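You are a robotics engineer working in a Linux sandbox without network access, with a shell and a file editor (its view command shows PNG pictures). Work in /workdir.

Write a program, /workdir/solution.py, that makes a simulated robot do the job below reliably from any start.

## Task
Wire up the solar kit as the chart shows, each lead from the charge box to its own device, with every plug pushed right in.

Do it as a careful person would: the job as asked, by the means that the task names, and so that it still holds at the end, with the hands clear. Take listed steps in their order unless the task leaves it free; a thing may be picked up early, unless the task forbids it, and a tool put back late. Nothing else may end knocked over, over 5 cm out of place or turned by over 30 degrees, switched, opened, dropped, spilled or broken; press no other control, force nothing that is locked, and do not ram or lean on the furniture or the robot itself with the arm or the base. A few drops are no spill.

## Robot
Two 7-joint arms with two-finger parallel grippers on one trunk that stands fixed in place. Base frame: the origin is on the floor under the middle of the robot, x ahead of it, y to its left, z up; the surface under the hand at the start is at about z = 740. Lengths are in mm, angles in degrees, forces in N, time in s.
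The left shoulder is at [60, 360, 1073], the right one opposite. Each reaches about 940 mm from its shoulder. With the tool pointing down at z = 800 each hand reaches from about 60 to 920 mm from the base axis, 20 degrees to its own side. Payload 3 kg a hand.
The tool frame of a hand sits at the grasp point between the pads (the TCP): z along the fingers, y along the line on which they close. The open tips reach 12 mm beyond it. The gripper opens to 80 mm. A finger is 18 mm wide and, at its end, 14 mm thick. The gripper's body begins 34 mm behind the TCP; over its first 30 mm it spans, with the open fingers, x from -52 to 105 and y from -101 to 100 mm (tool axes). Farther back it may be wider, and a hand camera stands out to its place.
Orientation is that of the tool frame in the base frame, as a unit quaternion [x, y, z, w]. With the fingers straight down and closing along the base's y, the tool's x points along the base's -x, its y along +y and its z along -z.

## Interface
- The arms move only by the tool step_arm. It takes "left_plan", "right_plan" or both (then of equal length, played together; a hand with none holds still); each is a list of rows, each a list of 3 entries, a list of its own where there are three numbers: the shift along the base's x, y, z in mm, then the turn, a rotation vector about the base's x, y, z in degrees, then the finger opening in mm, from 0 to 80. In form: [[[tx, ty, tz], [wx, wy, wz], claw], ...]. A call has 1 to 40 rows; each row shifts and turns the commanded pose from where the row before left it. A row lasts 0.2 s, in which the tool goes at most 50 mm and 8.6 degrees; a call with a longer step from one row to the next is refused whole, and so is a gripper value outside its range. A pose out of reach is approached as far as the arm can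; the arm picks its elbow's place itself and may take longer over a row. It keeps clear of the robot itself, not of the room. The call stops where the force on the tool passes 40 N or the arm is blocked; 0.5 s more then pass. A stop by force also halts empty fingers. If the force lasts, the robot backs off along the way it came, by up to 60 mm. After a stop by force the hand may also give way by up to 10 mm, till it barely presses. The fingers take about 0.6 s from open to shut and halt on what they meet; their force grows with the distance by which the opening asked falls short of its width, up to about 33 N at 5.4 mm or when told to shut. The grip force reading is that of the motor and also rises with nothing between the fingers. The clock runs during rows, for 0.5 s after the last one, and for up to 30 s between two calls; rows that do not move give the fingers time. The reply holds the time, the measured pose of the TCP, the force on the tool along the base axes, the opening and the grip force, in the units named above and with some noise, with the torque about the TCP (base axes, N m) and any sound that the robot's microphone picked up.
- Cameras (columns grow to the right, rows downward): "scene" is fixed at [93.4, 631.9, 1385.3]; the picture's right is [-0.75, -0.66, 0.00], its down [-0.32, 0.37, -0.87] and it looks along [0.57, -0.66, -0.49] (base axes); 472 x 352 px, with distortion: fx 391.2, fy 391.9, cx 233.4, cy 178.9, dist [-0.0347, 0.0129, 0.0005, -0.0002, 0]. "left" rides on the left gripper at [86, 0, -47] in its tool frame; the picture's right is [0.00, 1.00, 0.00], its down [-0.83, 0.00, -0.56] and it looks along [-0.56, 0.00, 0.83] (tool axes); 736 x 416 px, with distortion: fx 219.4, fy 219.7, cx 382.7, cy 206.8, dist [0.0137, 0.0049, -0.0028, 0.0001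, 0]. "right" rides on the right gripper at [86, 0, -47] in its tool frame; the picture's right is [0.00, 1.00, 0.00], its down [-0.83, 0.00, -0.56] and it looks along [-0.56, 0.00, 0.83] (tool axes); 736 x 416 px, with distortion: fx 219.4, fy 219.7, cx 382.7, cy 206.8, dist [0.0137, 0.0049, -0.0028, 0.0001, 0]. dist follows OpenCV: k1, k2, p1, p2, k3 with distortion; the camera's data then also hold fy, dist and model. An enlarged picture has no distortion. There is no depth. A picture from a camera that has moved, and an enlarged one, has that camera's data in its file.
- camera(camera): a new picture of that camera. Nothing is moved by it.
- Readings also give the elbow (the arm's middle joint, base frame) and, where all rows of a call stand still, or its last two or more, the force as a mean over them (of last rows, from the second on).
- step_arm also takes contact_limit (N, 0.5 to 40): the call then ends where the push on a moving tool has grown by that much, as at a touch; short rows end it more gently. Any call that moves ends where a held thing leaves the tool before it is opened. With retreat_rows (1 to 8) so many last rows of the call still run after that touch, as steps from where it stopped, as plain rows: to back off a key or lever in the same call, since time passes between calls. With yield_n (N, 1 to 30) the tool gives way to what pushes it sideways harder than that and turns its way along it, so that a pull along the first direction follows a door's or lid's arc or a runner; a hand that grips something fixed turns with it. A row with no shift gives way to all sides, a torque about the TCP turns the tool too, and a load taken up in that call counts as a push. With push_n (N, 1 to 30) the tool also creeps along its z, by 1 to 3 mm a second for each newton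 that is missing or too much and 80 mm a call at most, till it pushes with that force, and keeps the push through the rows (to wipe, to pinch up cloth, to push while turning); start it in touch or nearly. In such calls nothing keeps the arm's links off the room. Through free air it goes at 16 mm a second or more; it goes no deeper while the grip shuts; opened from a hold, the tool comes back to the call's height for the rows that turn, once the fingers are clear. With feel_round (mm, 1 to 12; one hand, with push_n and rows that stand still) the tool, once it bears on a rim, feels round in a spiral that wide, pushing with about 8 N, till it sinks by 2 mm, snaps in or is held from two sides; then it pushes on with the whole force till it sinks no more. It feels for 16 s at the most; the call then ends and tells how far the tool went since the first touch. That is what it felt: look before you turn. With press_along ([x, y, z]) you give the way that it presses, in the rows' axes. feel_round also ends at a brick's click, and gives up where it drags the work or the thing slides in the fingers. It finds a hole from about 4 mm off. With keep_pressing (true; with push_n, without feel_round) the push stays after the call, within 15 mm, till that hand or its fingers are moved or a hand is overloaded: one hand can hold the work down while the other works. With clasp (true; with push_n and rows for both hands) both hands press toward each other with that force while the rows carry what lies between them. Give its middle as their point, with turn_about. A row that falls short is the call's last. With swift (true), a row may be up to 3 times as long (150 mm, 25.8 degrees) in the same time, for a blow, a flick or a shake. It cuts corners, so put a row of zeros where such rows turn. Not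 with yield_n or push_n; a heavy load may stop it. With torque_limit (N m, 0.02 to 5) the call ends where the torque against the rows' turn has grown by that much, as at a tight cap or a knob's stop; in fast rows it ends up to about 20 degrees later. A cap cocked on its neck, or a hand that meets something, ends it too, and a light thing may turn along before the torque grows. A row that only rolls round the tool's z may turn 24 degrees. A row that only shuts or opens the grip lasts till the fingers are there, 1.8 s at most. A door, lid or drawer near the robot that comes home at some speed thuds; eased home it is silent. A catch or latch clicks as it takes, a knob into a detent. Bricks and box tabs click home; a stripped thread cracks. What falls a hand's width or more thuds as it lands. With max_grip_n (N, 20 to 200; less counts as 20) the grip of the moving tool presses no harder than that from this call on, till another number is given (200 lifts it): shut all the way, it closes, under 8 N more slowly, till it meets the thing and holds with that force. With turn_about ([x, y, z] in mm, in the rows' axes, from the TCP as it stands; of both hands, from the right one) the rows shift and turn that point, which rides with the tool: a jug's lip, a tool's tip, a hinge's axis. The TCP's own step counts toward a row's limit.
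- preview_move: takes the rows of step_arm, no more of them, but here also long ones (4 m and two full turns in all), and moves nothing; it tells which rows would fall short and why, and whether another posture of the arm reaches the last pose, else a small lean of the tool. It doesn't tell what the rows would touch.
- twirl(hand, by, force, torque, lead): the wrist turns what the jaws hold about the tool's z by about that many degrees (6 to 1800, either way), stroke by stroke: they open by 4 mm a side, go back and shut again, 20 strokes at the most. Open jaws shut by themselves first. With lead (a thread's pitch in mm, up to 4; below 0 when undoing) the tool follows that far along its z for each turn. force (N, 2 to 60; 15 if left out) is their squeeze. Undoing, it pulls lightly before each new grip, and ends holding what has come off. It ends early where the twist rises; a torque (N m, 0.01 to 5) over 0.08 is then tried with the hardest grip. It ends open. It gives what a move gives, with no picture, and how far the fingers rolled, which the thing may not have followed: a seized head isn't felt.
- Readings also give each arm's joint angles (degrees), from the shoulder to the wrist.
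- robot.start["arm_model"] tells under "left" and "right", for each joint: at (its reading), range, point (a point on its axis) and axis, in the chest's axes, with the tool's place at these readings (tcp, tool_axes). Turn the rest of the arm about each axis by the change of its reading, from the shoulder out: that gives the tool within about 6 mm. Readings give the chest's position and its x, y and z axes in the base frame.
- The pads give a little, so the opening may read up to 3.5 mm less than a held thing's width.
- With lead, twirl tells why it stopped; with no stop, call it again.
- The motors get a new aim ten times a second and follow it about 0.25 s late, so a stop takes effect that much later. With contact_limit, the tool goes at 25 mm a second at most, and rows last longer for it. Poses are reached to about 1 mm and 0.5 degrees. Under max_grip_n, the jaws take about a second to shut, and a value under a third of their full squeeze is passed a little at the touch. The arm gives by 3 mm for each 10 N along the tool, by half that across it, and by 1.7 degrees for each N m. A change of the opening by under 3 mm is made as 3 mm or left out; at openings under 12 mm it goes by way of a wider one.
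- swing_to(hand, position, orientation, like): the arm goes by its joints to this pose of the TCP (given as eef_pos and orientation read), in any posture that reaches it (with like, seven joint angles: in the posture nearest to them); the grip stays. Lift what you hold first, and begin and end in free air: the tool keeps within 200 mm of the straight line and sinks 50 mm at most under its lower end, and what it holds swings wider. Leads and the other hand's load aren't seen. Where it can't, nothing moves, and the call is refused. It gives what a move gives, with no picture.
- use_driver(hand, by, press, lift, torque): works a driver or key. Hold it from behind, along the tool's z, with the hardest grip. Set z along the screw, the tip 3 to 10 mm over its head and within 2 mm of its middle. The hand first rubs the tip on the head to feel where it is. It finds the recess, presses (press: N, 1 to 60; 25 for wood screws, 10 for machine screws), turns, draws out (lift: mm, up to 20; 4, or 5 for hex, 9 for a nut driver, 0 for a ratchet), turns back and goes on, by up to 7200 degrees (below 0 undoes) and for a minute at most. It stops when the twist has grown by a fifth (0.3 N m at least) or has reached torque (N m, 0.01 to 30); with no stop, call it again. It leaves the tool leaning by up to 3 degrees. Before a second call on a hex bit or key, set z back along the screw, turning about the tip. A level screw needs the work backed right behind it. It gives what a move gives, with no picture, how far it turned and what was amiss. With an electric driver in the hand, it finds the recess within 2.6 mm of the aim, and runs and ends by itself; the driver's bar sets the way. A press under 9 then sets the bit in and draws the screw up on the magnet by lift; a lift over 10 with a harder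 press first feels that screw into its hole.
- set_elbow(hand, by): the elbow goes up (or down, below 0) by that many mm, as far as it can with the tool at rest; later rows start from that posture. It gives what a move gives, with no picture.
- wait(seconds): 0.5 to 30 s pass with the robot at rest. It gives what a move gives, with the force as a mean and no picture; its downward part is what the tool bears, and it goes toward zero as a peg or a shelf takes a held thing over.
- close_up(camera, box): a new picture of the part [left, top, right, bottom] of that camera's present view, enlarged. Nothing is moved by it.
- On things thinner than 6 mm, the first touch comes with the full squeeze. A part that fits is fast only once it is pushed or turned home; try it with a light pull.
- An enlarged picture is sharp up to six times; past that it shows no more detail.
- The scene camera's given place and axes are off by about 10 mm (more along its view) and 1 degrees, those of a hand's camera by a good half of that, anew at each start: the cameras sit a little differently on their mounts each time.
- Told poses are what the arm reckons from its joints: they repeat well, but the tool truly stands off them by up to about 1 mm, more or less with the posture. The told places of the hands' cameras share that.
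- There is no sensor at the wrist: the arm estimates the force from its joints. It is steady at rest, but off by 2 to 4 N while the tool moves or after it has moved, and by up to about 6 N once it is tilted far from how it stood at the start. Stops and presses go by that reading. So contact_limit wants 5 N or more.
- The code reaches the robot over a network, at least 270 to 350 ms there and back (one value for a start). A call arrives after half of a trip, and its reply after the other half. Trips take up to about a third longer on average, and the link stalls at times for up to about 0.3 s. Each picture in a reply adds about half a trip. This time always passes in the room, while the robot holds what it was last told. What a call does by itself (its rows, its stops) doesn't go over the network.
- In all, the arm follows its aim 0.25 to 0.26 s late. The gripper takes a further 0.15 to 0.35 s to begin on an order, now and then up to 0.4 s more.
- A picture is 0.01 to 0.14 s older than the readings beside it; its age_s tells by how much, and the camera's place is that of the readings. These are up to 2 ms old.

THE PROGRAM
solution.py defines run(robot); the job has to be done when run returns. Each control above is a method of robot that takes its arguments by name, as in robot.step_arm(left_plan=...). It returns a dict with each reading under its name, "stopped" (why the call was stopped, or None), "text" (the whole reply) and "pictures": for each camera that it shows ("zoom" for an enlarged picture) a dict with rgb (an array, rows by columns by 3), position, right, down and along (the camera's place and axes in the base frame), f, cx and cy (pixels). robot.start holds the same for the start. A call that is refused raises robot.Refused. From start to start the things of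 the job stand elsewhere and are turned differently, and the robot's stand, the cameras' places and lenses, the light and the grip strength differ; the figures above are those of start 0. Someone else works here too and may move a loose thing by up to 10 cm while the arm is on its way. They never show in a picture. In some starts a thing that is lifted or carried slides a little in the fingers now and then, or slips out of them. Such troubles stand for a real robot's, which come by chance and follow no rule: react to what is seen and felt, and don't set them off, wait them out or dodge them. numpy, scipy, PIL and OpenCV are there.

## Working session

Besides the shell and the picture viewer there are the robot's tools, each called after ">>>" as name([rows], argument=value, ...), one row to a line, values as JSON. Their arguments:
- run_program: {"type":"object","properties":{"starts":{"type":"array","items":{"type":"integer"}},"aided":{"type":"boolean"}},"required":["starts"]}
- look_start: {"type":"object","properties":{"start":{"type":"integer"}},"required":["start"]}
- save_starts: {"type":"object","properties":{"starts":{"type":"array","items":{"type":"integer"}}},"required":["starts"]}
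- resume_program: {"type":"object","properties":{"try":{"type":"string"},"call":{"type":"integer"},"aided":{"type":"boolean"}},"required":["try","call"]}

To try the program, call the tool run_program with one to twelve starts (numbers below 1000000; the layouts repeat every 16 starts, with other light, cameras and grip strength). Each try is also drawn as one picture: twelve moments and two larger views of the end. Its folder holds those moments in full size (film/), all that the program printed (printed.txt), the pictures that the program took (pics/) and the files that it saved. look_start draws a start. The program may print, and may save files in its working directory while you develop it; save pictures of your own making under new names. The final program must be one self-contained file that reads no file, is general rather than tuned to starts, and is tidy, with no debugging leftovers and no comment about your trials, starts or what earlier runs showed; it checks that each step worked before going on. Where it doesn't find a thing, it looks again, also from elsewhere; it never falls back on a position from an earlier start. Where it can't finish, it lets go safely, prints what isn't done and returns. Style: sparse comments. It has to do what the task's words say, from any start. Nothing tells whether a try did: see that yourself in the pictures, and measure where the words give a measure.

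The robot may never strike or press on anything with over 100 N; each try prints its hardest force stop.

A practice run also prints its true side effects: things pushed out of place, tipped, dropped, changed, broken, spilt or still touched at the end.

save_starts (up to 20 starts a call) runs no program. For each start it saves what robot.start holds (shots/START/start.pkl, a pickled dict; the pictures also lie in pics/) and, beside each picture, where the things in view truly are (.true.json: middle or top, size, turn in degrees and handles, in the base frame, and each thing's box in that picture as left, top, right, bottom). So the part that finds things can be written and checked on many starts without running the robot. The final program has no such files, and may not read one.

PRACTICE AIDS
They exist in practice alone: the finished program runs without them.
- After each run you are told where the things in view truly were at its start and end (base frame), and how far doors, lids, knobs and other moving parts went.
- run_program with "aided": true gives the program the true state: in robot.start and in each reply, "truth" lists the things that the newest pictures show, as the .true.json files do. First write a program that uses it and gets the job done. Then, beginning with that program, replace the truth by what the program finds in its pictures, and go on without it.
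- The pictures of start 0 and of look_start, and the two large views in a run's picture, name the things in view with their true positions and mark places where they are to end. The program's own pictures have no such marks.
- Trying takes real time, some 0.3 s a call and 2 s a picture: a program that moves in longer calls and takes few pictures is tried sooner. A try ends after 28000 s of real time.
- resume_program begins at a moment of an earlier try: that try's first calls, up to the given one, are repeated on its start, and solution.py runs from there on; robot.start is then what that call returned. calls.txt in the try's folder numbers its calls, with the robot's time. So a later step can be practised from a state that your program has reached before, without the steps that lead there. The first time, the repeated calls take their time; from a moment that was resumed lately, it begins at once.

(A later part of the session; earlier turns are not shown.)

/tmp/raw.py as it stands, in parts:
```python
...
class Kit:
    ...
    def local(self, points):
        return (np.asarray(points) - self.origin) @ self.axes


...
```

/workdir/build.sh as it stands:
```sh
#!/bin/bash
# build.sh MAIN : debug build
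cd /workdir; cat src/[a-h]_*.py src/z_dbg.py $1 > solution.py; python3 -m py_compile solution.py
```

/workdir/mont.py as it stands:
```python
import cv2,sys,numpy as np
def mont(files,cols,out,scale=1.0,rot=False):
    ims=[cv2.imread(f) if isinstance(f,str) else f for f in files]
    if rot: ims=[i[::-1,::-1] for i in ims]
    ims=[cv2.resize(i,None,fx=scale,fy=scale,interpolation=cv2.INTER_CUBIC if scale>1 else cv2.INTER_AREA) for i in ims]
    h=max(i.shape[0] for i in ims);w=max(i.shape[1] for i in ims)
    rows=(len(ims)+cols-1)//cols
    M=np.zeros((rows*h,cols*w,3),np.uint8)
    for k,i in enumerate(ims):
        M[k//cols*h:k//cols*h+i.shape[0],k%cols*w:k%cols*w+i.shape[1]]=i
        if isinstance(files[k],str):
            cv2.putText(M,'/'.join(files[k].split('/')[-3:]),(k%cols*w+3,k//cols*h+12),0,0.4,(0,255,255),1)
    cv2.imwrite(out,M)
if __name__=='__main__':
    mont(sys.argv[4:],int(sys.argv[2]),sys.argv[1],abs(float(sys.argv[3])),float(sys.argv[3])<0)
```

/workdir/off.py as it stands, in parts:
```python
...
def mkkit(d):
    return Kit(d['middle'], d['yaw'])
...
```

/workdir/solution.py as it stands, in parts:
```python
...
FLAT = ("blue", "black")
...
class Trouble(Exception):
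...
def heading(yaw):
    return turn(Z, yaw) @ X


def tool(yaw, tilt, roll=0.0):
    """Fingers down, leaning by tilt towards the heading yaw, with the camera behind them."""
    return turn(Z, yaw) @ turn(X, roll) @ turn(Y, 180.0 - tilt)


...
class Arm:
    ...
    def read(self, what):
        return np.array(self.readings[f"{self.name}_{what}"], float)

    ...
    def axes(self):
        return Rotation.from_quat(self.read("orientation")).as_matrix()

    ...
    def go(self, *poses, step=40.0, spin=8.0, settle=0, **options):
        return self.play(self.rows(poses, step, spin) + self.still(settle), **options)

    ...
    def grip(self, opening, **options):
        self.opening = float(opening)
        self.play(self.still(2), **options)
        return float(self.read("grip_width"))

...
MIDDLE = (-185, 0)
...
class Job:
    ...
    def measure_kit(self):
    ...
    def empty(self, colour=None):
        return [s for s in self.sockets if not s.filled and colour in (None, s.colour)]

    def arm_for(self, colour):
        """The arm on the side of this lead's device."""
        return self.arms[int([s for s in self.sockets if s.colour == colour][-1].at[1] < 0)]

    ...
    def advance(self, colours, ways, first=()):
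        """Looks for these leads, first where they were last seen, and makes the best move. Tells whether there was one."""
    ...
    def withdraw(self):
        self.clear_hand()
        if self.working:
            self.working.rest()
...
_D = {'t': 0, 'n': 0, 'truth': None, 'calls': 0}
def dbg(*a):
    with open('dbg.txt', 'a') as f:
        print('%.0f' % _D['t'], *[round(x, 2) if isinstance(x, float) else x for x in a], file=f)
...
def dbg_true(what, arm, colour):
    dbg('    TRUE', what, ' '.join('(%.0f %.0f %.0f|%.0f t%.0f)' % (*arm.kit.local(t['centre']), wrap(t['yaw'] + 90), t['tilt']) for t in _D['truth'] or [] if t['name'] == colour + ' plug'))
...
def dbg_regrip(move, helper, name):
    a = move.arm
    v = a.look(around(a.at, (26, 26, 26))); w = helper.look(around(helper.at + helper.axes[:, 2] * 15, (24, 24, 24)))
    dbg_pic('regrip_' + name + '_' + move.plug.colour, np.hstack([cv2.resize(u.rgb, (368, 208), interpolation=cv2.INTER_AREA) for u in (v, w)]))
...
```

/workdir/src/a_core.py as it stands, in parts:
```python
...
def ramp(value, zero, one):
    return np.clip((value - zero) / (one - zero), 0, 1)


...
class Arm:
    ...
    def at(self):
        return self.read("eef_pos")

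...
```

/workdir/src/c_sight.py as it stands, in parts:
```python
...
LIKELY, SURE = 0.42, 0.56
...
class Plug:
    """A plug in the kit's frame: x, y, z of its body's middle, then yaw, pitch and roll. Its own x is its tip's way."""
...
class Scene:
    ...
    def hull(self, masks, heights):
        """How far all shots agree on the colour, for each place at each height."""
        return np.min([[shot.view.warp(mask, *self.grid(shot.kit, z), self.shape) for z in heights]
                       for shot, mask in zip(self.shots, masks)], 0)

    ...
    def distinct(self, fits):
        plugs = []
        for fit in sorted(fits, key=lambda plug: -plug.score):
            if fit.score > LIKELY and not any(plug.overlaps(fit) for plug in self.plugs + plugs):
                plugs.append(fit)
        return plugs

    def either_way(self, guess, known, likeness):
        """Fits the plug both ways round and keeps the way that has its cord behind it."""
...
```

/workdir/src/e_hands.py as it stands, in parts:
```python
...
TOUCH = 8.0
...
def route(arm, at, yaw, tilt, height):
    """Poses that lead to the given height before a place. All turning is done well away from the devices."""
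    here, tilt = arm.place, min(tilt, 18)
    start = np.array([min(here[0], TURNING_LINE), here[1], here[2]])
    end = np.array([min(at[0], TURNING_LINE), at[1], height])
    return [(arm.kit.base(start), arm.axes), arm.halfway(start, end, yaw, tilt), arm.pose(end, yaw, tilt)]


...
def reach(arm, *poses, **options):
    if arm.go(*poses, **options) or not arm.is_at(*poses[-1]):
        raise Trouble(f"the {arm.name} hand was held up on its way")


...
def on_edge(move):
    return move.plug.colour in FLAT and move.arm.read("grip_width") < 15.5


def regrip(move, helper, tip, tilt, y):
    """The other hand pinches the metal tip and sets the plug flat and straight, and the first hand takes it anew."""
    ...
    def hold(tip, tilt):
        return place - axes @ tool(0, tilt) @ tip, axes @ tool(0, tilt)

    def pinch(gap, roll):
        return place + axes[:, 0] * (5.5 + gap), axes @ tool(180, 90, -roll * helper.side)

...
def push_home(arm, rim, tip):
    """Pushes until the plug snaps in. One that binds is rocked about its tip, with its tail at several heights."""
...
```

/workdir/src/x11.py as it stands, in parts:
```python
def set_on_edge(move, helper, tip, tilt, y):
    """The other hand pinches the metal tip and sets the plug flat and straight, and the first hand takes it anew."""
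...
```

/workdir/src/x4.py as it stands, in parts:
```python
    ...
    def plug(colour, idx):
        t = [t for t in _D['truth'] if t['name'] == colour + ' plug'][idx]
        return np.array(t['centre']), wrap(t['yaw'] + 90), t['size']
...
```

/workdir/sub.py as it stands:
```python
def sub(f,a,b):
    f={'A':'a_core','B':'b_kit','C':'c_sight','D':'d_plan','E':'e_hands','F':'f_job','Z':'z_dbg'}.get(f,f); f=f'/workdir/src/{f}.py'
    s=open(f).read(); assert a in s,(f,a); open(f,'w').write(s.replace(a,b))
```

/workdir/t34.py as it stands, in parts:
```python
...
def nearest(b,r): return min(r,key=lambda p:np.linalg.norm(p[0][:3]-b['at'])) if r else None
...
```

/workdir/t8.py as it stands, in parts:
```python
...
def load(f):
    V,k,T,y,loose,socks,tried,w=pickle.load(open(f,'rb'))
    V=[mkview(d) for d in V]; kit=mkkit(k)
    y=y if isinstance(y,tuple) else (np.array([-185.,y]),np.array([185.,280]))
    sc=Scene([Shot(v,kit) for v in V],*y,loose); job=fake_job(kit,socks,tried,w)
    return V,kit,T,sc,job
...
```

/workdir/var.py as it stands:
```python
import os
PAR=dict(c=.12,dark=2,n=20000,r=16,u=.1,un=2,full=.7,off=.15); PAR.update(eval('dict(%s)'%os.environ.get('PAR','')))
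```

View /workdir/v/crops.png

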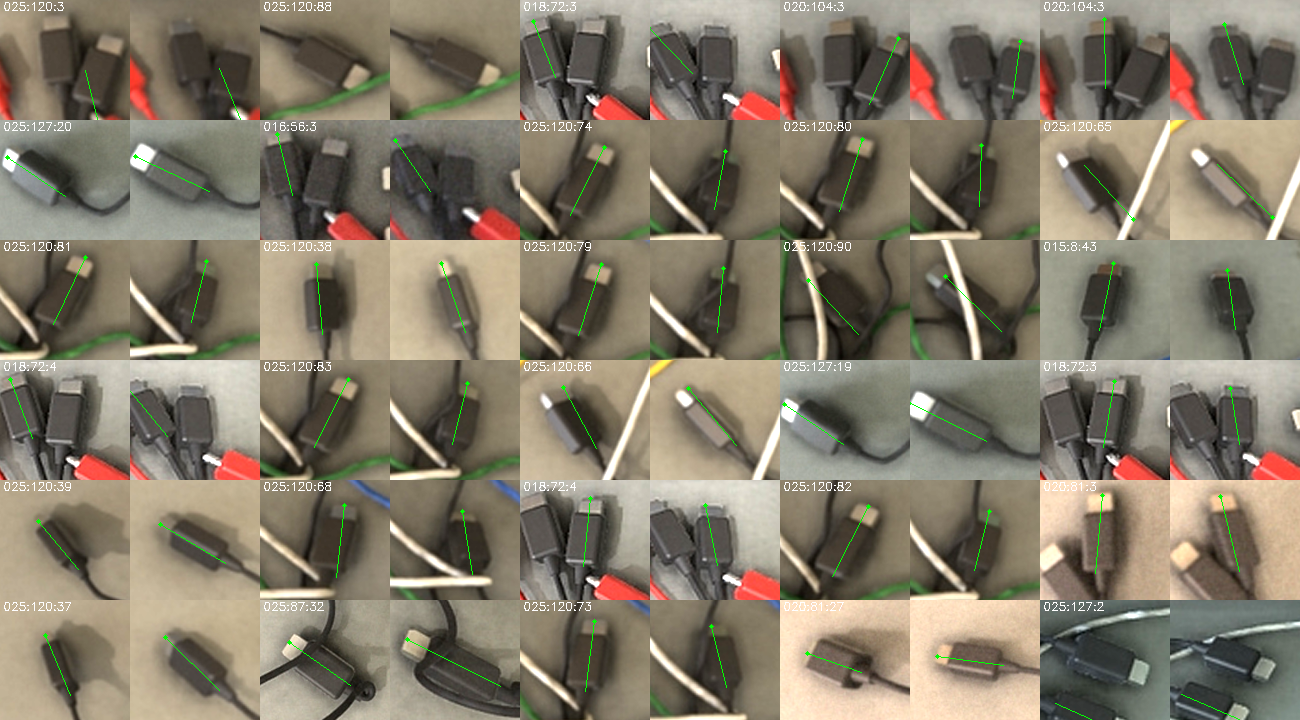

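```bash
cd /workdir && python3 - <<'E'
from sub import sub
sub('C','''        tried, plugs = [], []
        for _, pose in sorted(guesses, reverse=True):
            sure = [plug for plug in plugs if plug.score > SURE]
            if len(sure) == count or len(tried) > count + 1:
                break
            if not any((abs((pose[:3] - p.at) @ p.axes)[:2] < (20, 11)).all() for p in tried):
                tried.append(self.either_way(Plug(colour, pose), sure if colour == "black" else plugs, hull[:3].max(0)))
                plugs = self.distinct(tried)[:count]
        return plugs
''','''        tried, fits, plugs = [], [], []
        for _, pose in sorted(guesses, reverse=True):
            sure = [plug for plug in plugs if plug.score > SURE]
            if len(sure) == count or len(tried) > count + 1:
                break
            if not any((abs((pose[:3] - p.at) @ p.axes)[:2] < (20, 11)).all() for p in tried + fits):
                tried.append(Plug(colour, pose))
                fits.append(self.either_way(tried[-1], sure if colour == "black" else plugs, hull[:3].max(0)))
                plugs = self.distinct(fits)[:count]
        return plugs
''')
sub('C',"/ PAR['c']).mean(2)","/ 0.12).mean(2)")
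sub('C',"/ PAR['u']).mean(1)","/ 0.1).mean(1)")
sub('C',"PAR['dark'] * ramp(black[:, :15], 0, PAR['full']).mean(1) - PAR['un'] * uneven","2 * (ramp(black[:, :15], 0, 0.7).mean(1) - uneven)")
sub('C',"total / len(shots) / (6.5 + PAR['dark']) - PAR['off'] - 0.02","total / len(shots) / 8.5 - 0.13 - 0.02")
sub('C',"(PAR['n'], 6)) * (PAR['r'], PAR['r'], 5, 180, 8, 0)","(20000, 6)) * (16, 16, 5, 180, 8, 0)")
sub('F',"3 * ramp(plug.score, 0.56, 0.44)","3.5 * ramp(plug.score, SURE, LIKELY)")
E
grep -n PAR src/*.py; time OMP_NUM_THREADS=1 python3 t34.py e3 e2; cat src/x12.py mk11.py src/x11.py mkres.py
```

```text
src/d_plan.py:4:HAND_PARTS = [((0, 0, -72), (18, 101, 38)), ((-35, 0, -62), (17, 45, 17)), ((69, 0, -72), (19, 30, 25)),
src/d_plan.py:6:HAND_CORNERS = np.vstack([around(*part) for part in HAND_PARTS])
src/d_plan.py:20:    return np.min([(abs(q - centre) - half).max(-1) for centre, half in HAND_PARTS], 0)
cpu 0.9024462670757236
median [-0.43 -0.17 -0.28  0.61] p90 [1.81 1.67 1.29 3.45] scores [0.52 0.6  0.7 ] margin [1. 1. 1.]
10 016:56:6[ 1  0 -1 -88] 016:56:11[-1 -2 1 82] 016:56:12[ 0 -1 0 15] 016:56:13[-1 -2 1 18] 016:56:14[-1 -1 0 23] 016:56:16[ 0 -1 -1 30] 016:56:29[-1 -2 1 27] 018:66:50- 020:104:16- 020:111:9-
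differ 1
def run(robot):
    job = resumed(robot)
    for c, i in (('yellow', 0), ('green', 0), ('red', 1), ('blue', 1), ('white', 2), ('black', 2)):
        job.lanes[c] = LANES[i] * (1, job.arm_for(c).side)
        job.last_seen[c] = list(job.lanes[c])
    job.last_seen['black'] = [np.array([-268., -179])]
    job.wire_up()
    job.withdraw()
    print(job.empty())
s=open('src/e_hands.py').read()
f=s[s.index('def regrip('):s.index('def push_home(')]
f=f.replace('def regrip(','def set_on_edge(').replace('helper.go(pinch(0, 90)','helper.go(pinch(0, 0)').replace('    if on_edge(move):\n        raise','    if not on_edge(move):\n        raise').replace('0, -9.5]','0, -7]')
open('src/x11.py','w').write(f+'''
def dbg_force(job, move, helper, tip, tilt):
    if getattr(move, 'forced', 0): return
    move.forced = 1
    y = 80 * job.arm_for(move.plug.colour).side
    dbg('NOTE FORCED')
    _D['grip'] = (set_on_edge if move.plug.colour in FLAT else regrip)(move, helper, tip, tilt, y)
def run(robot):
    job = Job(robot)
    job.measure_kit()
    job.unsorted = ['yellow', 'blue']
    while job.advance(job.unsorted, job.ways_to_lay_out, [MIDDLE]):
        pass
    for c in ('blue', 'yellow'):
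        for i in range(4):
            if job.empty(c):
                job.advance([c], job.ways_to_plug_in)
    job.withdraw()
    print([(s.colour, s.owner) for s in job.sockets if s.filled])
''')
def set_on_edge(move, helper, tip, tilt, y):
    """The other hand pinches the metal tip and sets the plug flat and straight, and the first hand takes it anew."""
    arm, yaw, point = move.arm, -90 * move.arm.side, np.array([-220.0, y, 170.0])
    place, axes = arm.kit.base(point), turn(Z, arm.kit.yaw + yaw) @ turn(Y, -31)
    new_tip = np.array([25 + move.socket.set_back, 0, -7]) @ tool(0, move.socket.tilt)

    def hold(tip, tilt):
        return place - axes @ tool(0, tilt) @ tip, axes @ tool(0, tilt)

    def pinch(gap, roll):
        return place + axes[:, 0] * (5.5 + gap), axes @ tool(180, 90, -roll * helper.side)

    reach(arm, *route(arm, point, yaw, 0, point[2]), step=18, spin=6, contact_limit=TOUCH + 4)
    arm.raise_elbow()
    reach(arm, hold(tip, tilt), step=18, spin=6, settle=2)
    check_grip(move)
    roll, way = 0 if on_edge(move) else 90, route(helper, point + heading(yaw) * 130, -yaw, 0, 250)
    helper.opening = 30.0
    try:
        reach(helper, *way, pinch(40, roll), settle=1)
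        reach(helper, pinch(0, roll), step=5, contact_limit=TOUCH + 2, settle=2)
        dbg_regrip(move, helper, 'near')  #DBG
        if not 2 < helper.grip(0) < 8:
            raise Trouble(f"the {helper.name} hand did not get the plug's tip")
        arm.grip(44)
        helper.go(pinch(0, 0), settle=1)
        arm.go(hold(new_tip, move.socket.tilt), step=3, spin=3, settle=2)
        dbg_regrip(move, helper, 'rolled')  #DBG
        arm.grip(0)
    finally:
        helper.grip(30)
        helper.go((helper.at - helper.axes[:, 2] * 40, helper.axes), way[-1])
        helper.rest()
    check_grip(move)
    if not on_edge(move):
        raise Trouble("the plug is still on its edge")
    reach(arm, arm.pose(point, yaw, 18), step=18, spin=6)
    return new_tip, move.socket.tilt



def dbg_force(job, move, helper, tip, tilt):
    if getattr(move, 'forced', 0): return
    move.forced = 1
    y = 80 * job.arm_for(move.plug.colour).side
    dbg('NOTE FORCED')
    _D['grip'] = (set_on_edge if move.plug.colour in FLAT else regrip)(move, helper, tip, tilt, y)
def run(robot):
    job = Job(robot)
    job.measure_kit()
    job.unsorted = ['yellow', 'blue']
    while job.advance(job.unsorted, job.ways_to_lay_out, [MIDDLE]):
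        pass
    for c in ('blue', 'yellow'):
        for i in range(4):
            if job.empty(c):
                job.advance([c], job.ways_to_plug_in)
    job.withdraw()
    print([(s.colour, s.owner) for s in job.sockets if s.filled])
# mkres.py RUN_start SCENE_N body.py : main that rebuilds the job as it was at that survey
from off import *
import re
d='runs/'+sys.argv[1]; n=int(sys.argv[2]); K={}
for f in sorted(glob.glob(d+'/d*survey.pkl')):
    V,k,T,y,loose,socks,tried,w=pickle.load(open(f,'rb')); v=mkview(V[0])
    K[w]=(k['middle'].tolist(),float(k['yaw']),[*(v.told_axes.T@(v.at-v.told_at)).tolist(),*rotvec(v.told_axes.T@v.axes).tolist()])
    if int(f[-14:-11])==n: S=[(c,o,a.tolist(),bool(fl)) for c,o,a,fl in socks]; W=w
open('src/r1.py','w').write(f'''def resumed(robot):
    robot.start['arm_model'] = {{'left': {{'point': [[60, 360, 0]]}}, 'right': {{'point': [[60, -360, 0]]}}}}
    robot.start['pictures'] = {{n: robot.camera(camera=n)['pictures'][n] for n in ('left', 'right')}}
    robot.start.setdefault('chest position', [0, 0, 1073])
    job = Job(robot)
    for arm in job.arms:
        m, yaw, e = {K}[arm.name]
        arm.kit, arm.mount_error = Kit(np.array(m), yaw), np.array(e)
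    job.sockets = [Socket(c, o, np.array(a), f) for c, o, a, f in {S}]
    job.working = job.arms[{W=='right'}]
    return job
'''+open(sys.argv[3]).read())
real	3m26.957s
user	6m27.366s
sys	0m20.834s
```

```bash
cd /workdir && cat > t37.py <<'E'
from t34 import *
R=pickle.load(open('/tmp/bench_e3.pkl','rb')); R0=pickle.load(open('/tmp/bench_base.pkl','rb'))
rows=[]
for b,r,r0 in zip(B,R,R0):
    p,q=nearest(b,r),nearest(b,r0)
    if not b['truth'] or p is None or q is None or b['name'].startswith('016:56'): continue
    run,st,n=b['name'].split(':'); V,k,T=pickle.load(open(glob.glob(f'runs/{run}_start{st}/d{int(n):03d}_survey.pkl')[0],'rb'))[:3]; kit=mkkit(k)
    t=min([t for t in T if t['name']=='black plug'],key=lambda t:np.linalg.norm(kit.local(t['centre'])-b['at']))
    P,Q=Plug('black',p[0]),Plug('black',q[0])
    rows.append([kit.local(t['centre'])[2],90-t['tilt'],P.at[2],P.pose[4],P.sag,Q.at[2],Q.pose[4],Q.sag])
A=np.array(rows); A=A[np.argsort(A[:,0])]
np.set_printoptions(precision=1)
print(A[::6]); print(A[-12:])
for c in (4,7): print(np.percentile(abs(abs(A[:,c])-abs(A[:,1])),[50,90,97,100]))
E
python3 t37.py
```

```text
[[ 5.9  0.   6.8  0.6  0.4  6.7 -3.5 -1.8]
 [ 6.3  0.   6.   0.4  0.   6.2 -1.2 -0. ]
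 [ 6.4  0.   5.6  0.3  0.   6.1 -0.2 -0. ]
 [ 6.4  0.   5.8  1.   0.   6.3 -0.  -0. ]
 [ 6.5  0.   6.5  0.6  0.2  6.   0.1  0. ]
 [ 6.5  0.   6.7  1.3  0.7  6.  -0.4 -0. ]
 [ 6.5  0.   6.4  0.9  0.2  6.3 -1.8 -0. ]
 [ 6.5  0.   6.9  3.6  3.   5.9 -0.1 -0. ]
 [ 6.6  0.   6.5  2.3  0.8  6.7 -3.5 -1.8]
 [ 6.7  0.   6.3  0.2  0.   6.2 -1.4 -0. ]
 [ 6.7  0.   5.9  1.2  0.   6.2 -1.6 -0. ]
 [ 6.7  0.   7.   3.   2.9  6.2 -1.1 -0. ]
 [ 6.8  0.   7.5  2.8  2.8  6.3  1.1  0. ]
 [ 6.9  0.   6.6  0.4  0.2  6.  -0.  -0. ]
 [ 6.9  0.   6.5  1.3  0.4  6.1 -0.9 -0. ]
 [ 6.9  0.   7.9  6.   6.   6.  -0.3 -0. ]
 [ 7.   0.   6.6  1.2  0.5  5.9  0.   0. ]
 [ 7.1  0.   5.9 -0.3 -0.   6.3 -1.4 -0. ]
 [ 7.1  0.   6.2  0.5  0.   6.1 -0.2 -0. ]
 [ 7.4  0.   6.3  0.2  0.   6.8 -4.1 -2.7]
 [ 7.4  0.   6.3  0.7  0.   5.9  0.   0. ]
 [ 7.4  0.   6.8  1.4  1.   5.9  0.   0. ]
 [ 7.4  0.   6.5  1.5  0.4  6.2 -1.3 -0. ]
 [ 7.4  0.   6.3  0.4  0.   6.  -0.1 -0. ]
 [ 7.6  0.   6.5  0.4  0.1  6.4 -1.6 -0.3]
 [ 8.5  7.   7.5 11.3 11.3  5.9  0.   0. ]
 [ 9.   7.   8.2  8.6  8.6  6.2  0.1  0. ]
 [ 9.4  6.   7.7  7.   7.   5.9 -0.1 -0. ]]
[[ 8.9  7.   8.8 10.5 10.5  6.   0.1  0. ]
 [ 8.9  7.   8.5  6.   6.   5.9  0.1  0. ]
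 [ 9.   7.   8.2  8.6  8.6  6.2  0.1  0. ]
 [ 9.1  7.   8.8 11.2 11.2  6.4  0.5  0.1]
 [ 9.4  6.   7.7  8.4  8.4  5.9 -0.2 -0. ]
 [ 9.4  6.   7.5  5.9  5.9  6.3 -0.1 -0. ]
 [ 9.4  6.   7.9  8.4  8.4  5.9  0.1  0. ]
 [ 9.4  6.   7.9  7.2  7.2  6.1 -0.3 -0. ]
 [ 9.4  6.   7.7  7.   7.   5.9 -0.1 -0. ]
 [ 9.4  7.   7.9  7.2  7.2  6.2 -0.  -0. ]
 [10.7 17.   7.5  4.3  4.3  8.2  6.2  6.2]
 [11.7 12.  10.9  9.7  9.7  8.3  2.5  2.5]]
[ 0.7  3.9  5.8 12.7]
[ 0.   6.   7.  10.8]
```

```bash
cd /workdir && python3 - <<'E'
from sub import sub
sub('E','''    """The other hand pinches the metal tip and sets the plug flat and straight, and the first hand takes it anew."""
''','''    """The other hand feels for the metal tip, pinches it and sets the plug flat and straight for a new grip."""
''')
sub('E','''    def pinch(gap, roll):
        return place + axes[:, 0] * (5.5 + gap), axes @ tool(180, 90, -roll * helper.side)
''','''    def pinch(gap, roll=90):
        return place + axes[:, 0] * (12 + gap), axes @ tool(180, 90, -roll * helper.side)
''')
sub('E','''    helper.opening = 30.0
    try:
        reach(helper, *way, pinch(40, roll), settle=1)
        reach(helper, pinch(0, roll), step=5, contact_limit=TOUCH + 2, settle=2)
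        dbg_regrip(move, helper, 'near')  #DBG
        if not 2 < helper.grip(0) < 8:
            raise Trouble(f"the {helper.name} hand did not get the plug's tip")
        arm.grip(44)
        helper.go(pinch(0, 90), settle=1)
''','''    helper.opening = 0.0
    try:
        reach(helper, *way, pinch(35), settle=2)
        if not helper.go(pinch(-18), step=2, contact_limit=TOUCH):
            raise Trouble(f"the {helper.name} hand did not find the plug's tip")
        dbg('NOTE TIPTOUCH', (helper.at - place) @ axes - X * 12, (arm.at + arm.axes @ tip - place) @ axes); dbg_true('touch', arm, move.plug.colour); dbg('nominal', arm.kit.local(place - axes[:, 0] * 25))  #DBG
        place += axes[:, 0] * ((helper.at - place) @ axes[:, 0] - 11.5)
        helper.go(pinch(5), step=5)
        helper.grip(40)
        reach(helper, pinch(-7), step=4, contact_limit=TOUCH + 2, settle=2)
        dbg_regrip(move, helper, 'near')  #DBG
        if helper.grip(0) < 2:
            raise Trouble(f"the {helper.name} hand did not get the plug's tip")
        arm.grip(50)
        helper.go(pinch(-7, roll), settle=1)
''')
sub('E',"        helper.grip(30)\n","        helper.grip(40)\n")
E
cat > mk11.py <<'E'
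s=open('src/e_hands.py').read()
f=s[s.index('def regrip('):s.index('def push_home(')]
f=f.replace('def regrip(','def set_on_edge(').replace('helper.go(pinch(-7, roll)','helper.go(pinch(-7, 0)').replace('    if on_edge(move):\n        raise','    if not on_edge(move):\n        raise').replace('0, -9.5]','0, -7]')
f=f.replace('return new_tip, move.socket.tilt','return new_tip + np.random.default_rng(int(_D["t"])).uniform(-7, 7, 3) * (1, 0, 1), move.socket.tilt + np.random.default_rng(int(_D["t"])).uniform(-10, 10)')
open('src/x11.py','w').write(f+'''
def dbg_force(job, move, helper, tip, tilt):
    if getattr(move, 'forced', 0): return
    move.forced = 1
    y = 80 * job.arm_for(move.plug.colour).side
    dbg('NOTE FORCED')
    _D['grip'] = (set_on_edge if move.plug.colour in FLAT else regrip)(move, helper, tip, tilt, y)
def run(robot):
    job = Job(robot)
    job.measure_kit()
    job.unsorted = ['yellow', 'black']
    while job.advance(job.unsorted, job.ways_to_lay_out, [MIDDLE]):
        pass
    for c in ('black', 'yellow'):
        for i in range(4):
            if job.empty(c):
                job.advance([c], job.ways_to_plug_in)
    job.withdraw()
    print([(s.colour, s.owner) for s in job.sockets if s.filled])
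''')
E
python3 mk11.py && ./build.sh src/x11.py; python3 -m pyflakes solution.py 2>/dev/null | head
```

```text
(no output)
```

>>> run_program(starts=[83,86,90,91], aided=true)

```text
start 83: the program ran to its end; ended at 731 s after 296 calls; force stops 0; side effects: none; picture: runs/030_start83/film.png
truly, at the start (base frame, mm): yellow lead middle [385.0, -255.0, 743.0]; yellow plug middle [447.0, -112.0, 747.0], turned -30.0 degrees; yellow plug middle [476.0, -129.0, 747.0], turned -30.0 degrees; red lead middle [653.0, 233.0, 742.0]; red plug middle [649.0, 82.0, 747.0], turned 173.0 degrees; red plug middle [682.0, 78.0, 747.0], turned 173.0 degrees; white lead middle [681.0, -181.0, 742.0]; white plug middle [648.0, -33.0, 747.0], turned 13.0 degrees; white plug middle [681.0, -25.0, 747.0], turned 13.0 degrees; green lead middle [505.0, 109.0, 743.0]; green plug middle [465.0, -42.0, 747.0], turned 172.0 degrees; green plug middle [499.0, -47.0, 747.0], turned 172.0 degrees; black lead middle [573.0, 270.0, 742.0]; black plug middle [541.0, 117.0, 746.0], turned 175.0 degrees; black plug middle [575.0, 114.0, 746.0], turned 175.0 degrees; blue lead middle [616.0, -279.0, 742.0]
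truly, at the end (base frame, mm): yellow lead middle [599.0, 212.0, 757.0]; yellow plug middle [704.0, 30.0, 791.0], turned -90.0 degrees; yellow plug middle [705.0, 380.0, 792.0], turned -90.0 degrees; red lead middle [653.0, 233.0, 742.0]; red plug middle [649.0, 82.0, 747.0], turned 173.0 degrees; red plug middle [682.0, 78.0, 747.0], turned 173.0 degrees; white lead middle [681.0, -181.0, 742.0]; white plug middle [648.0, -33.0, 747.0], turned 13.0 degrees; white plug middle [681.0, -25.0, 747.0], turned 13.0 degrees; green lead middle [505.0, 109.0, 743.0]; green plug middle [465.0, -42.0, 747.0], turned 172.0 degrees; green plug middle [499.0, -47.0, 747.0], turned 172.0 degrees; black lead middle [574.0, -238.0, 769.0]; black plug middle [703.0, -334.0, 791.0], turned 86.0 degrees; black plug middle [704.0, -130.0, 792.0], turned 90.0 degrees; blue lead middle [616.0, -279.0, 742.0]
[('yellow', 'charge box'), ('yellow', 'panel'), ('black', 'charge box'), ('black', 'radio')]

start 86: the program ran to its end; ended at 722 s after 296 calls; force stops 0; side effects: none; picture: runs/030_start86/film.png
truly, at the start (base frame, mm): yellow lead middle [505.0, -307.0, 743.0]; yellow plug middle [541.0, -156.0, 747.0], turned -20.0 degrees; yellow plug middle [573.0, -168.0, 747.0], turned -20.0 degrees; red lead middle [654.0, 269.0, 743.0]; red plug middle [679.0, 117.0, 747.0], turned -167.0 degrees; red plug middle [713.0, 123.0, 747.0], turned -167.0 degrees; white lead middle [699.0, -264.0, 743.0]; white plug middle [661.0, -113.0, 747.0], turned 8.0 degrees; white plug middle [695.0, -109.0, 747.0], turned 8.0 degrees; green lead middle [517.0, 275.0, 743.0]; green plug middle [524.0, 120.0, 747.0], turned -171.0 degrees; green plug middle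 [557.0, 125.0, 747.0], turned -171.0 degrees; black lead middle [600.0, 280.0, 743.0]; black plug middle [603.0, 124.0, 746.0], turned -175.0 degrees; black plug middle [636.0, 131.0, 746.0], turned -173.0 degrees; blue lead middle [635.0, -156.0, 742.0]
truly, at the end (base frame, mm): yellow lead middle [637.0, 257.0, 758.0]; yellow plug middle [755.0, 430.0, 792.0], turned -90.0 degrees; yellow plug middle [755.0, 80.0, 792.0], turned -90.0 degrees; red lead middle [507.0, 162.0, 744.0]; red plug middle [397.0, -20.0, 747.0], turned 162.0 degrees; red plug middle [713.0, 120.0, 747.0], turned -125.0 degrees; white lead middle [699.0, -264.0, 743.0]; white plug middle [661.0, -113.0, 747.0], turned 8.0 degrees; white plug middle [695.0, -109.0, 747.0], turned 8.0 degrees; green lead middle [517.0, 275.0, 743.0]; green plug middle [524.0, 120.0, 747.0], turned -171.0 degrees; green plug middle [557.0, 125.0, 747.0], turned -171.0 degrees; black lead middle [626.0, -192.0, 770.0]; black plug middle [754.0, -285.0, 792.0], turned 90.0 degrees; black plug middle [754.0, -80.0, 791.0], turned 90.0 degrees; blue lead middle [635.0, -156.0, 742.0]
[('yellow', 'charge box'), ('yellow', 'panel'), ('black', 'charge box'), ('black', 'radio')]

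start 90: the program ran to its end; ended at 768 s after 313 calls; force stops 0; side effects: none; picture: runs/030_start90/film.png
truly, at the start (base frame, mm): yellow lead middle [556.0, -222.0, 743.0]; yellow plug middle [479.0, -86.0, 747.0], turned 23.0 degrees; yellow plug middle [511.0, -73.0, 747.0], turned 23.0 degrees; red lead middle [663.0, 280.0, 742.0]; red plug middle [654.0, 132.0, 747.0], turned 166.0 degrees; red plug middle [687.0, 124.0, 747.0], turned 166.0 degrees; white lead middle [665.0, -219.0, 743.0]; white plug middle [638.0, -66.0, 747.0], turned 3.0 degrees; white plug middle [672.0, -64.0, 747.0], turned 3.0 degrees; green lead middle [430.0, 190.0, 743.0]; green plug middle [458.0, 37.0, 747.0], turned -164.0 degrees; green plug middle [490.0, 46.0, 747.0], turned -164.0 degrees; black lead middle [560.0, 311.0, 742.0]; black plug middle [569.0, 156.0, 746.0], turned -170.0 degrees; black plug middle [603.0, 161.0, 746.0], turned -170.0 degrees; blue lead middle [597.0, -98.0, 742.0]
truly, at the end (base frame, mm): yellow lead middle [587.0, 307.0, 758.0]; yellow plug middle [705.0, 480.0, 792.0], turned -90.0 degrees; yellow plug middle [705.0, 130.0, 792.0], turned -90.0 degrees; red lead middle [663.0, 280.0, 742.0]; red plug middle [654.0, 132.0, 747.0], turned 166.0 degrees; red plug middle [687.0, 124.0, 747.0], turned 166.0 degrees; white lead middle [665.0, -219.0, 743.0]; white plug middle [638.0, -66.0, 747.0], turned 3.0 degrees; white plug middle [672.0, -64.0, 747.0], turned 3.0 degrees; green lead middle [431.0, 190.0, 743.0]; green plug middle [458.0, 37.0, 747.0], turned -164.0 degrees; green plug middle [490.0, 46.0, 747.0], turned -164.0 degrees; black lead middle [575.0, -141.0, 771.0]; black plug middle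 [704.0, -235.0, 792.0], turned 90.0 degrees; black plug middle [704.0, -30.0, 792.0], turned 90.0 degrees; blue lead middle [597.0, -98.0, 742.0]
[('yellow', 'charge box'), ('yellow', 'panel'), ('black', 'charge box'), ('black', 'radio')]

start 91: the program ran to its end; ended at 720 s after 292 calls; force stops 0; side effects: none; picture: runs/030_start91/film.png
truly, at the start (base frame, mm): yellow lead middle [544.0, -189.0, 743.0]; yellow plug middle [525.0, -34.0, 747.0], turned 0.0 degrees; yellow plug middle [559.0, -34.0, 747.0], turned 0.0 degrees; red lead middle [707.0, 237.0, 743.0]; red plug middle [683.0, 83.0, 747.0], turned 177.0 degrees; red plug middle [717.0, 81.0, 747.0], turned 177.0 degrees; white lead middle [720.0, -246.0, 743.0]; white plug middle [698.0, -92.0, 747.0], turned 1.0 degrees; white plug middle [733.0, -90.0, 747.0], turned 2.0 degrees; green lead middle [602.0, 292.0, 744.0]; green plug middle [524.0, 156.0, 747.0], turned 161.0 degrees; green plug middle [556.0, 144.0, 747.0], turned 164.0 degrees; black lead middle [593.0, 299.0, 743.0]; black plug middle [617.0, 146.0, 746.0], turned -168.0 degrees; black plug middle [651.0, 155.0, 746.0], turned -168.0 degrees; blue lead middle [652.0, -93.0, 742.0]
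truly, at the end (base frame, mm): yellow lead middle [637.0, 257.0, 759.0]; yellow plug middle [755.0, 430.0, 792.0], turned -90.0 degrees; yellow plug middle [755.0, 80.0, 792.0], turned -90.0 degrees; red lead middle [707.0, 237.0, 743.0]; red plug middle [683.0, 83.0, 747.0], turned 177.0 degrees; red plug middle [717.0, 81.0, 747.0], turned 177.0 degrees; white lead middle [720.0, -246.0, 743.0]; white plug middle [698.0, -92.0, 747.0], turned 1.0 degrees; white plug middle [733.0, -90.0, 747.0], turned 2.0 degrees; green lead middle [638.0, 149.0, 751.0]; green plug middle [496.0, 104.0, 747.0], turned -175.0 degrees; green plug middle [497.0, 81.0, 747.0], turned -148.0 degrees; black lead middle [624.0, -189.0, 768.0]; black plug middle [754.0, -285.0, 791.0], turned 89.0 degrees; black plug middle [754.0, -80.0, 791.0], turned 90.0 degrees; blue lead middle [652.0, -93.0, 742.0]
[('yellow', 'charge box'), ('yellow', 'panel'), ('black', 'charge box'), ('black', 'radio')]
```

```bash
cd /workdir; grep -h -E "TROUBLE|not seated" runs/030*/dbg.txt; for s in 83 90; do grep -E "TIPTOUCH|TRUE touch|nominal" runs/030_start$s/dbg.txt | paste - - - | sed 's/NOTE TIPTOUCH//; s/  */ /g' | cut -c1-200; done; grep -h -A1 "^[0-9]* seated" runs/030*/dbg.txt | grep -v '^--' | paste - - | cut -c1-190
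```

```text
328 not seated [ 1.1 -0.1 -0.1]
242 [-1.8 -0.7 0.2] [-2.4 -1. 0.1]	242 TRUE touch (-219 -102 155|90 t129) (-397 -74 7|86 t90)	242 nominal [-220. -101.4 157.1]
289 [-5.5 0.2 0.5] [-3.4 -0.5 0.1]	289 TRUE touch (-220 -106 155|0 t122) (-397 -71 7|105 t90)	289 nominal [-220. -101.4 157.1]
407 [-1.1 1.3 -0. ] [-1.9 -0.4 0. ]	407 TRUE touch (-16 -304 52|-180 t93) (-219 -102 157|90 t121)	407 nominal [-220. -101.4 157.1]
453 [ 3.3 -0.5 0.9] [-2.3 -0.7 -0.6]	453 TRUE touch (-16 -304 52|179 t92) (-220 -97 157|0 t125)	453 nominal [-220. -101.4 157.1]
569 [-4.1 0.1 -0.6] [-3.9 0.2 0. ]	569 TRUE touch (-408 80 7|77 t90) (-220 106 155|-90 t119)	569 nominal [-220. 101.4 157.1]
674 [-3.3 0.7 -0. ] [-4.4 0.3 -0.4]	674 TRUE touch (-220 105 155|-90 t120) (-15 410 52|0 t90)	674 nominal [-220. 101.4 157.1]
243 [-2.4 0. -0.1] [-2.6 -0.5 -0.7]	243 TRUE touch (-220 -103 155|89 t123) (-401 -76 6|91 t90)	243 nominal [-220. -101.4 157.1]
289 [-4.4 -0.3 -0.1] [-2.4 -0.3 1. ]	289 TRUE touch (-220 -107 157|0 t120) (-400 -74 6|110 t90)	289 nominal [-220. -101.4 157.1]
386 [-2.7 0.7 -0.3] [-2.7 -0.8 0. ]	386 TRUE touch (-16 -305 52|-180 t90) (-219 -104 156|90 t120)	386 nominal [-220. -101.4 157.1]
434 [-4.7 1.2 0.1] [-2.2 -0.5 0.2]	434 TRUE touch (-16 -305 52|-180 t90) (-220 -106 155|-2 t120)	434 nominal [-220. -101.4 157.1]
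555 [-2.5 0.4 0. ] [-2.7 0.7 0.6]	555 TRUE touch (-219 105 158|-90 t116) (-406 82 7|-97 t90)	555 nominal [-220. 101.4 157.1]
711 [-2.7 -0.5 -0.3] [-2.7 1.1 0.5]	711 TRUE touch (-17 410 52|0 t91) (-219 104 156|-90 t121)	711 nominal [-220. 101.4 157.1]
350 seated 0 [22.9  0.6 -4.2]	350     true plug-socket [-15.7   1.   -0.8] in hand [-2.4  0.4 -5.5] yaw -180.0 tilt 94
498 seated 0 [12.3  0.9  0.9]	498     true plug-socket [-15.    1.1   0.7] in hand [ 5.8  0.1 -9.1] yaw -180.0 tilt 91
623 seated 0 [ 9.8 -0.6 -1.4]	623     true plug-socket [-15.2  -0.6   0.1] in hand [ 8.  0. -8.] yaw 0.0 tilt 89
718 seated 0 [10.3 -0.4 -0.1]	718     true plug-socket [-15.9  -0.2  -0.6] in hand [  6.8   0.2 -10. ] yaw 0.0 tilt 92
340 seated 4 [ 9.9 -0.7  1.2]	340     true plug-socket [-15.1  -0.8   0.4] in hand [11.2 -0.1 -9.7] yaw -180.0 tilt 91
485 seated 0 [11.3 -0.7  0.3]	485     true plug-socket [-15.5  -0.6   0. ] in hand [ 6.3  0.1 -9.2] yaw -180.0 tilt 92
614 seated 0 [11.  -0.2  0.3]	614     true plug-socket [-14.5   0.4   0.1] in hand [ 7.5  0.6 -9.7] yaw 0.0 tilt 89
712 seated 0 [ 8.7 -1.   1.8]	712     true plug-socket [-14.8   0.3   1.1] in hand [  9.5   1.3 -10.2] yaw 0.0 tilt 90
333 seated 0 [10.   0.2 -0.1]	333     true plug-socket [-15.7  -0.3   0.1] in hand [10.4 -0.5 -8.7] yaw -180.0 tilt 90
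479 seated 0 [10.  -0.2  0.5]	479     true plug-socket [-15.8  -0.5   0.5] in hand [ 7.4 -0.3 -9. ] yaw -180.0 tilt 91
614 seated 0 [7.6 0.2 1.4]	614     true plug-socket [-17.2   0.2   1.6] in hand [ 8.2  0.  -9.3] yaw 0.0 tilt 91
755 seated 0 [8.3 0.  0.7]	755     true plug-socket [-15.6   0.4   0.1] in hand [  9.1   0.4 -10.1] yaw 0.0 tilt 91
335 seated 0 [9.8 0.5 0.9]	335     true plug-socket [-16.    0.8  -1. ] in hand [ 10.4   0.3 -10.8] yaw -180.0 tilt 93
484 seated 0 [ 9.6  0.6 -0. ]	484     true plug-socket [-16.6   0.8  -0.4] in hand [ 7.   0.2 -9.3] yaw -180.0 tilt 94
612 seated 0 [11.2 -0.3 -0.3]	612     true plug-socket [-14.9  -0.4   0.4] in hand [ 6.9 -0.1 -8.8] yaw 0.0 tilt 89
711 seated 0 [11.9 -0.4  0.2]	711     true plug-socket [-14.5  -0.6   0.2] in hand [ 6.6 -0.2 -9.5] yaw 0.0 tilt 89
```

```bash
cd /workdir && awk '$1>=286 && $1<=352' runs/030_start83/dbg.txt | sed 's/ q \[[^]]*\]//; s/  */ /g' | cut -c1-170; echo; awk '$1>=305 && $1<=341' runs/030_start86/dbg.txt | sed 's/ q \[[^]]*\]//; s/  */ /g' | cut -c1-170; python3 mont.py v/rg.png 2 0.9 $(ls runs/030_start83/d*regrip*black*.jpg | sed -n '3,4p;7,8p') $(ls runs/030_start86/d*regrip*black*.jpg | sed -n '3,4p')
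```

```text
289 mv l [-220.8 -75.8 173.4] y-0 t-0.0 w 0.0 F [ 1 0 -1] stopped in row 24 (left hand): TOUCH
289 NOTE TIPTOUCH [-5.5 0.2 0.5] [-3.4 -0.5 0.1]
289 TRUE touch (-220 -106 155|0 t122) (-397 -71 7|105 t90)
289 nominal [-220. -101.4 157.1]
290 mv l [-221. -70.9 175.6] y-0 t-0.0 w 0.0 F [ 1 -1 -1] 
292 mv l [-220.7 -70.7 175.6] y0 t-0.0 w 40.0 F [ 1 0 -1] 
294 mv l [-220.5 -81.5 170. ] y-0 t-0.0 w 40.0 F [0 0 0] 
297 mv l [-220.4 -81.6 170.4] y0 t-0.1 w 10.9 F [-1 0 2] 
299 mv r [-219.5 -118.2 155.5] y90 t59.3 w 50.2 F [ 3 -2 -1] 
302 mv l [-221.2 -81.1 169.7] y-91 t59.0 w 10.9 F [ 2 -1 -1] 
304 mv r [-219.6 -120. 157.8] y90 t62.1 w 50.2 F [ 2 -2 -1] 
306 mv r [-219.9 -119.9 157.8] y90 t62.1 w 17.2 F [ 2 -2 -1] 
308 mv l [-220.8 -81.1 169.7] y-91 t59.0 w 39.8 F [ 2 -1 0] 
311 mv l [-219.8 50.3 250.2] y-90 t-0.1 w 39.8 F [0 0 0] 
315 mv l [-318.9 578.4 313.4] y0 t0.0 w 39.8 F [ 0 -1 -1] 
318 mv r [-220.3 -79.9 169.5] y90 t17.9 w 17.2 F [ 1 -2 -1] 
322 mv r [-144.5 -306. 109.9] y0 t18.1 w 17.2 F [-1 1 1] 
325 mv r [ -54.6 -304.9 61.7] y0 t31.9 w 17.2 F [-1 -1 0] 
327 mv r [ -39.4 -304.7 61.2] y0 t32.2 w 17.2 F [-1 1 1] 
330 mv r [ -30.9 -304.7 61.4] y-0 t32.2 w 17.2 F [-1 -1 -1] stopped in row 9 (right hand): TOUCH
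330 depth 5.3
330 true plug-socket [-20.7 1. -2.8] in hand [ 10.2 0.7 -11.7] yaw -180.0 tilt 96
332 mv r [ -28.9 -304.3 60.7] y-0 t31.5 w 17.2 F [-22 1 3] 
337 mv r [ -22.5 -304.3 59. ] y-0 t30.9 w 17.2 F [-29 1 4] 
337 NOTE lean0
337 true plug-socket [-18.7 1. -2.8] in hand [ 3.8 0.3 -9.3] yaw 179.0 tilt 98
343 mv r [ -16.9 -304.1 58.4] y-0 t35.2 w 17.4 F [-26 1 4] 
343 NOTE lean4
343 true plug-socket [-16.7 1. -1.8] in hand [ 0.2 0.2 -7.7] yaw 179.0 tilt 96
348 mv r [ -13.3 -304.3 57.3] y-0 t39.3 w 17.4 F [-29 0 8] heard: snap
348 NOTE lean4
348 true plug-socket [-15.7 1. -1.8] in hand [-2.4 0.4 -6.6] yaw -180.0 tilt 95
350 mv r [ -13.3 -304.3 57.2] y-0 t39.3 w 26.3 F [-2 0 0] 
350 seated 0 [22.9 0.6 -4.2]
350 true plug-socket [-15.7 1. -0.8] in hand [-2.4 0.4 -5.5] yaw -180.0 tilt 94

306 mv l [-220.2 -78.5 170.1] y-90 t59.1 w 39.8 F [2 0 1] 
308 mv l [-220. 51.4 249.4] y-90 t0.2 w 39.8 F [-1 0 0] 
312 mv l [-369.8 529.9 314.8] y-0 t0.0 w 39.8 F [-1 0 1] 
314 mv r [-219.5 -80.4 171. ] y90 t18.1 w 17.0 F [-1 -1 -1] 
319 mv r [-146.3 -302.8 110.1] y0 t17.8 w 17.0 F [-1 -1 0] 
321 mv r [ -53.8 -305.7 61. ] y-0 t32.0 w 17.0 F [-1 -1 -1] 
324 mv r [ -40.2 -304.6 61.5] y-0 t32.0 w 17.0 F [-3 -1 -2] 
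326 mv r [ -35.3 -304.7 61.1] y-0 t32.0 w 17.0 F [-3 -1 -1] stopped in row 6 (right hand): TOUCH
326 depth 0.9
326 true plug-socket [-23.1 0.2 -1.6] in hand [ 12.2 0.1 -10.1] yaw -179.0 tilt 91
328 mv r [ -35.1 -304.8 61.4] y-0 t31.4 w 17.0 F [-24 -2 4] 
328 not seated [ 1.1 -0.1 -0.1]
328 true plug-socket [-23.1 0.2 -1.6] in hand [ 12. 0.2 -10.4] yaw -180.0 tilt 90
330 mv r [ -48.9 -304.6 61. ] y-0 t31.9 w 17.0 F [ 0 -1 -1] 
332 mv r [ -40.6 -304.5 61.9] y-0 t31.9 w 17.0 F [-3 0 -2] 
333 mv r [ -37.1 -305. 61.5] y-0 t31.9 w 17.0 F [-2 0 -1] 
333 depth -0.9
333 true plug-socket [-25.1 0.2 -0.6] in hand [12. 0.4 -9.5] yaw -180.0 tilt 93
339 mv r [ -26.6 -305.8 63.2] y-1 t29.9 w 17.0 F [-5 -2 1] the right tool went since the first touch: [7.2, -0.2, 1.3] heard: snap stopped in row 10 (right hand): it sank
339 true plug-socket [-15.1 -0.8 0.4] in hand [ 11.5 0.2 -10.2] yaw -180.0 tilt 91
340 mv r [ -26.3 -305.5 62.7] y-1 t29.9 w 26.0 F [-2 0 -2] 
340 seated 4 [ 9.9 -0.7 1.2]
340 true plug-socket [-15.1 -0.8 0.4] in hand [11.2 -0.1 -9.7] yaw -180.0 tilt 91
```

View /workdir/v/rg.png

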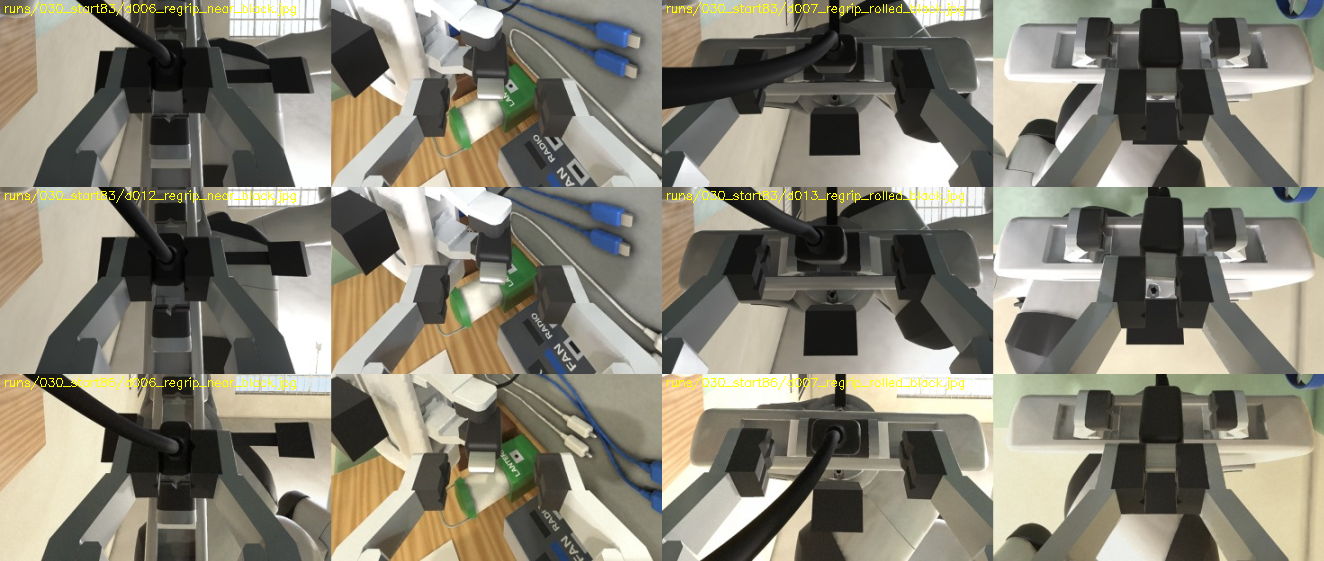

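```bash
cd /workdir && python3 - <<'E'
from sub import sub
s=open('src/e_hands.py').read()
a=s.index("    roll, way = 0 if on_edge(move) else 90"); b=s.index("    finally:\n        helper.grip(40)")
sub('E',s[a:b],'''    way, helper.opening = route(helper, point + heading(yaw) * 130, -yaw, 0, 250), 0.0
    try:
        reach(helper, *way, pinch(35), settle=2)
        if not helper.go(pinch(-18), step=2, contact_limit=TOUCH):
            raise Trouble(f"the {helper.name} hand did not find the plug's tip")
        dbg('NOTE TIPTOUCH', (helper.at - arm.at - arm.axes @ tip) @ axes - X * 12)  #DBG
        place += axes[:, 0] * ((helper.at - arm.at - arm.axes @ tip) @ axes[:, 0] - 12)
        helper.go(pinch(3), step=5)
        for roll in (0, 90) if on_edge(move) else (90,):
            helper.grip(40)
            reach(helper, pinch(-8), step=4, contact_limit=TOUCH + 4, settle=2)
            dbg_regrip(move, helper, 'near')  #DBG
            if helper.grip(0) < 2:
                raise Trouble(f"the {helper.name} hand did not get the plug's tip")
            arm.grip(50)
            helper.go(pinch(-8, roll), settle=1)
            arm.go(hold(new_tip, move.socket.tilt), step=3, spin=3, settle=2)
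            dbg_regrip(move, helper, 'rolled')  #DBG
            arm.grip(0)
''')
s=open('mk11.py').read()
s=s.replace(".replace('helper.go(pinch(-7, roll)','helper.go(pinch(-7, 0)')",".replace('(0, 90) if on_edge(move) else (90,)','(0,)')").replace("['yellow', 'black']","['blue', 'black']").replace("('black', 'yellow')","('black', 'blue')")
open('mk11.py','w').write(s)
E
python3 mk11.py && ./build.sh src/x11.py; python3 -c "import ast;ast.parse(open('solution.py').read())"
```

```text
(no output)
```

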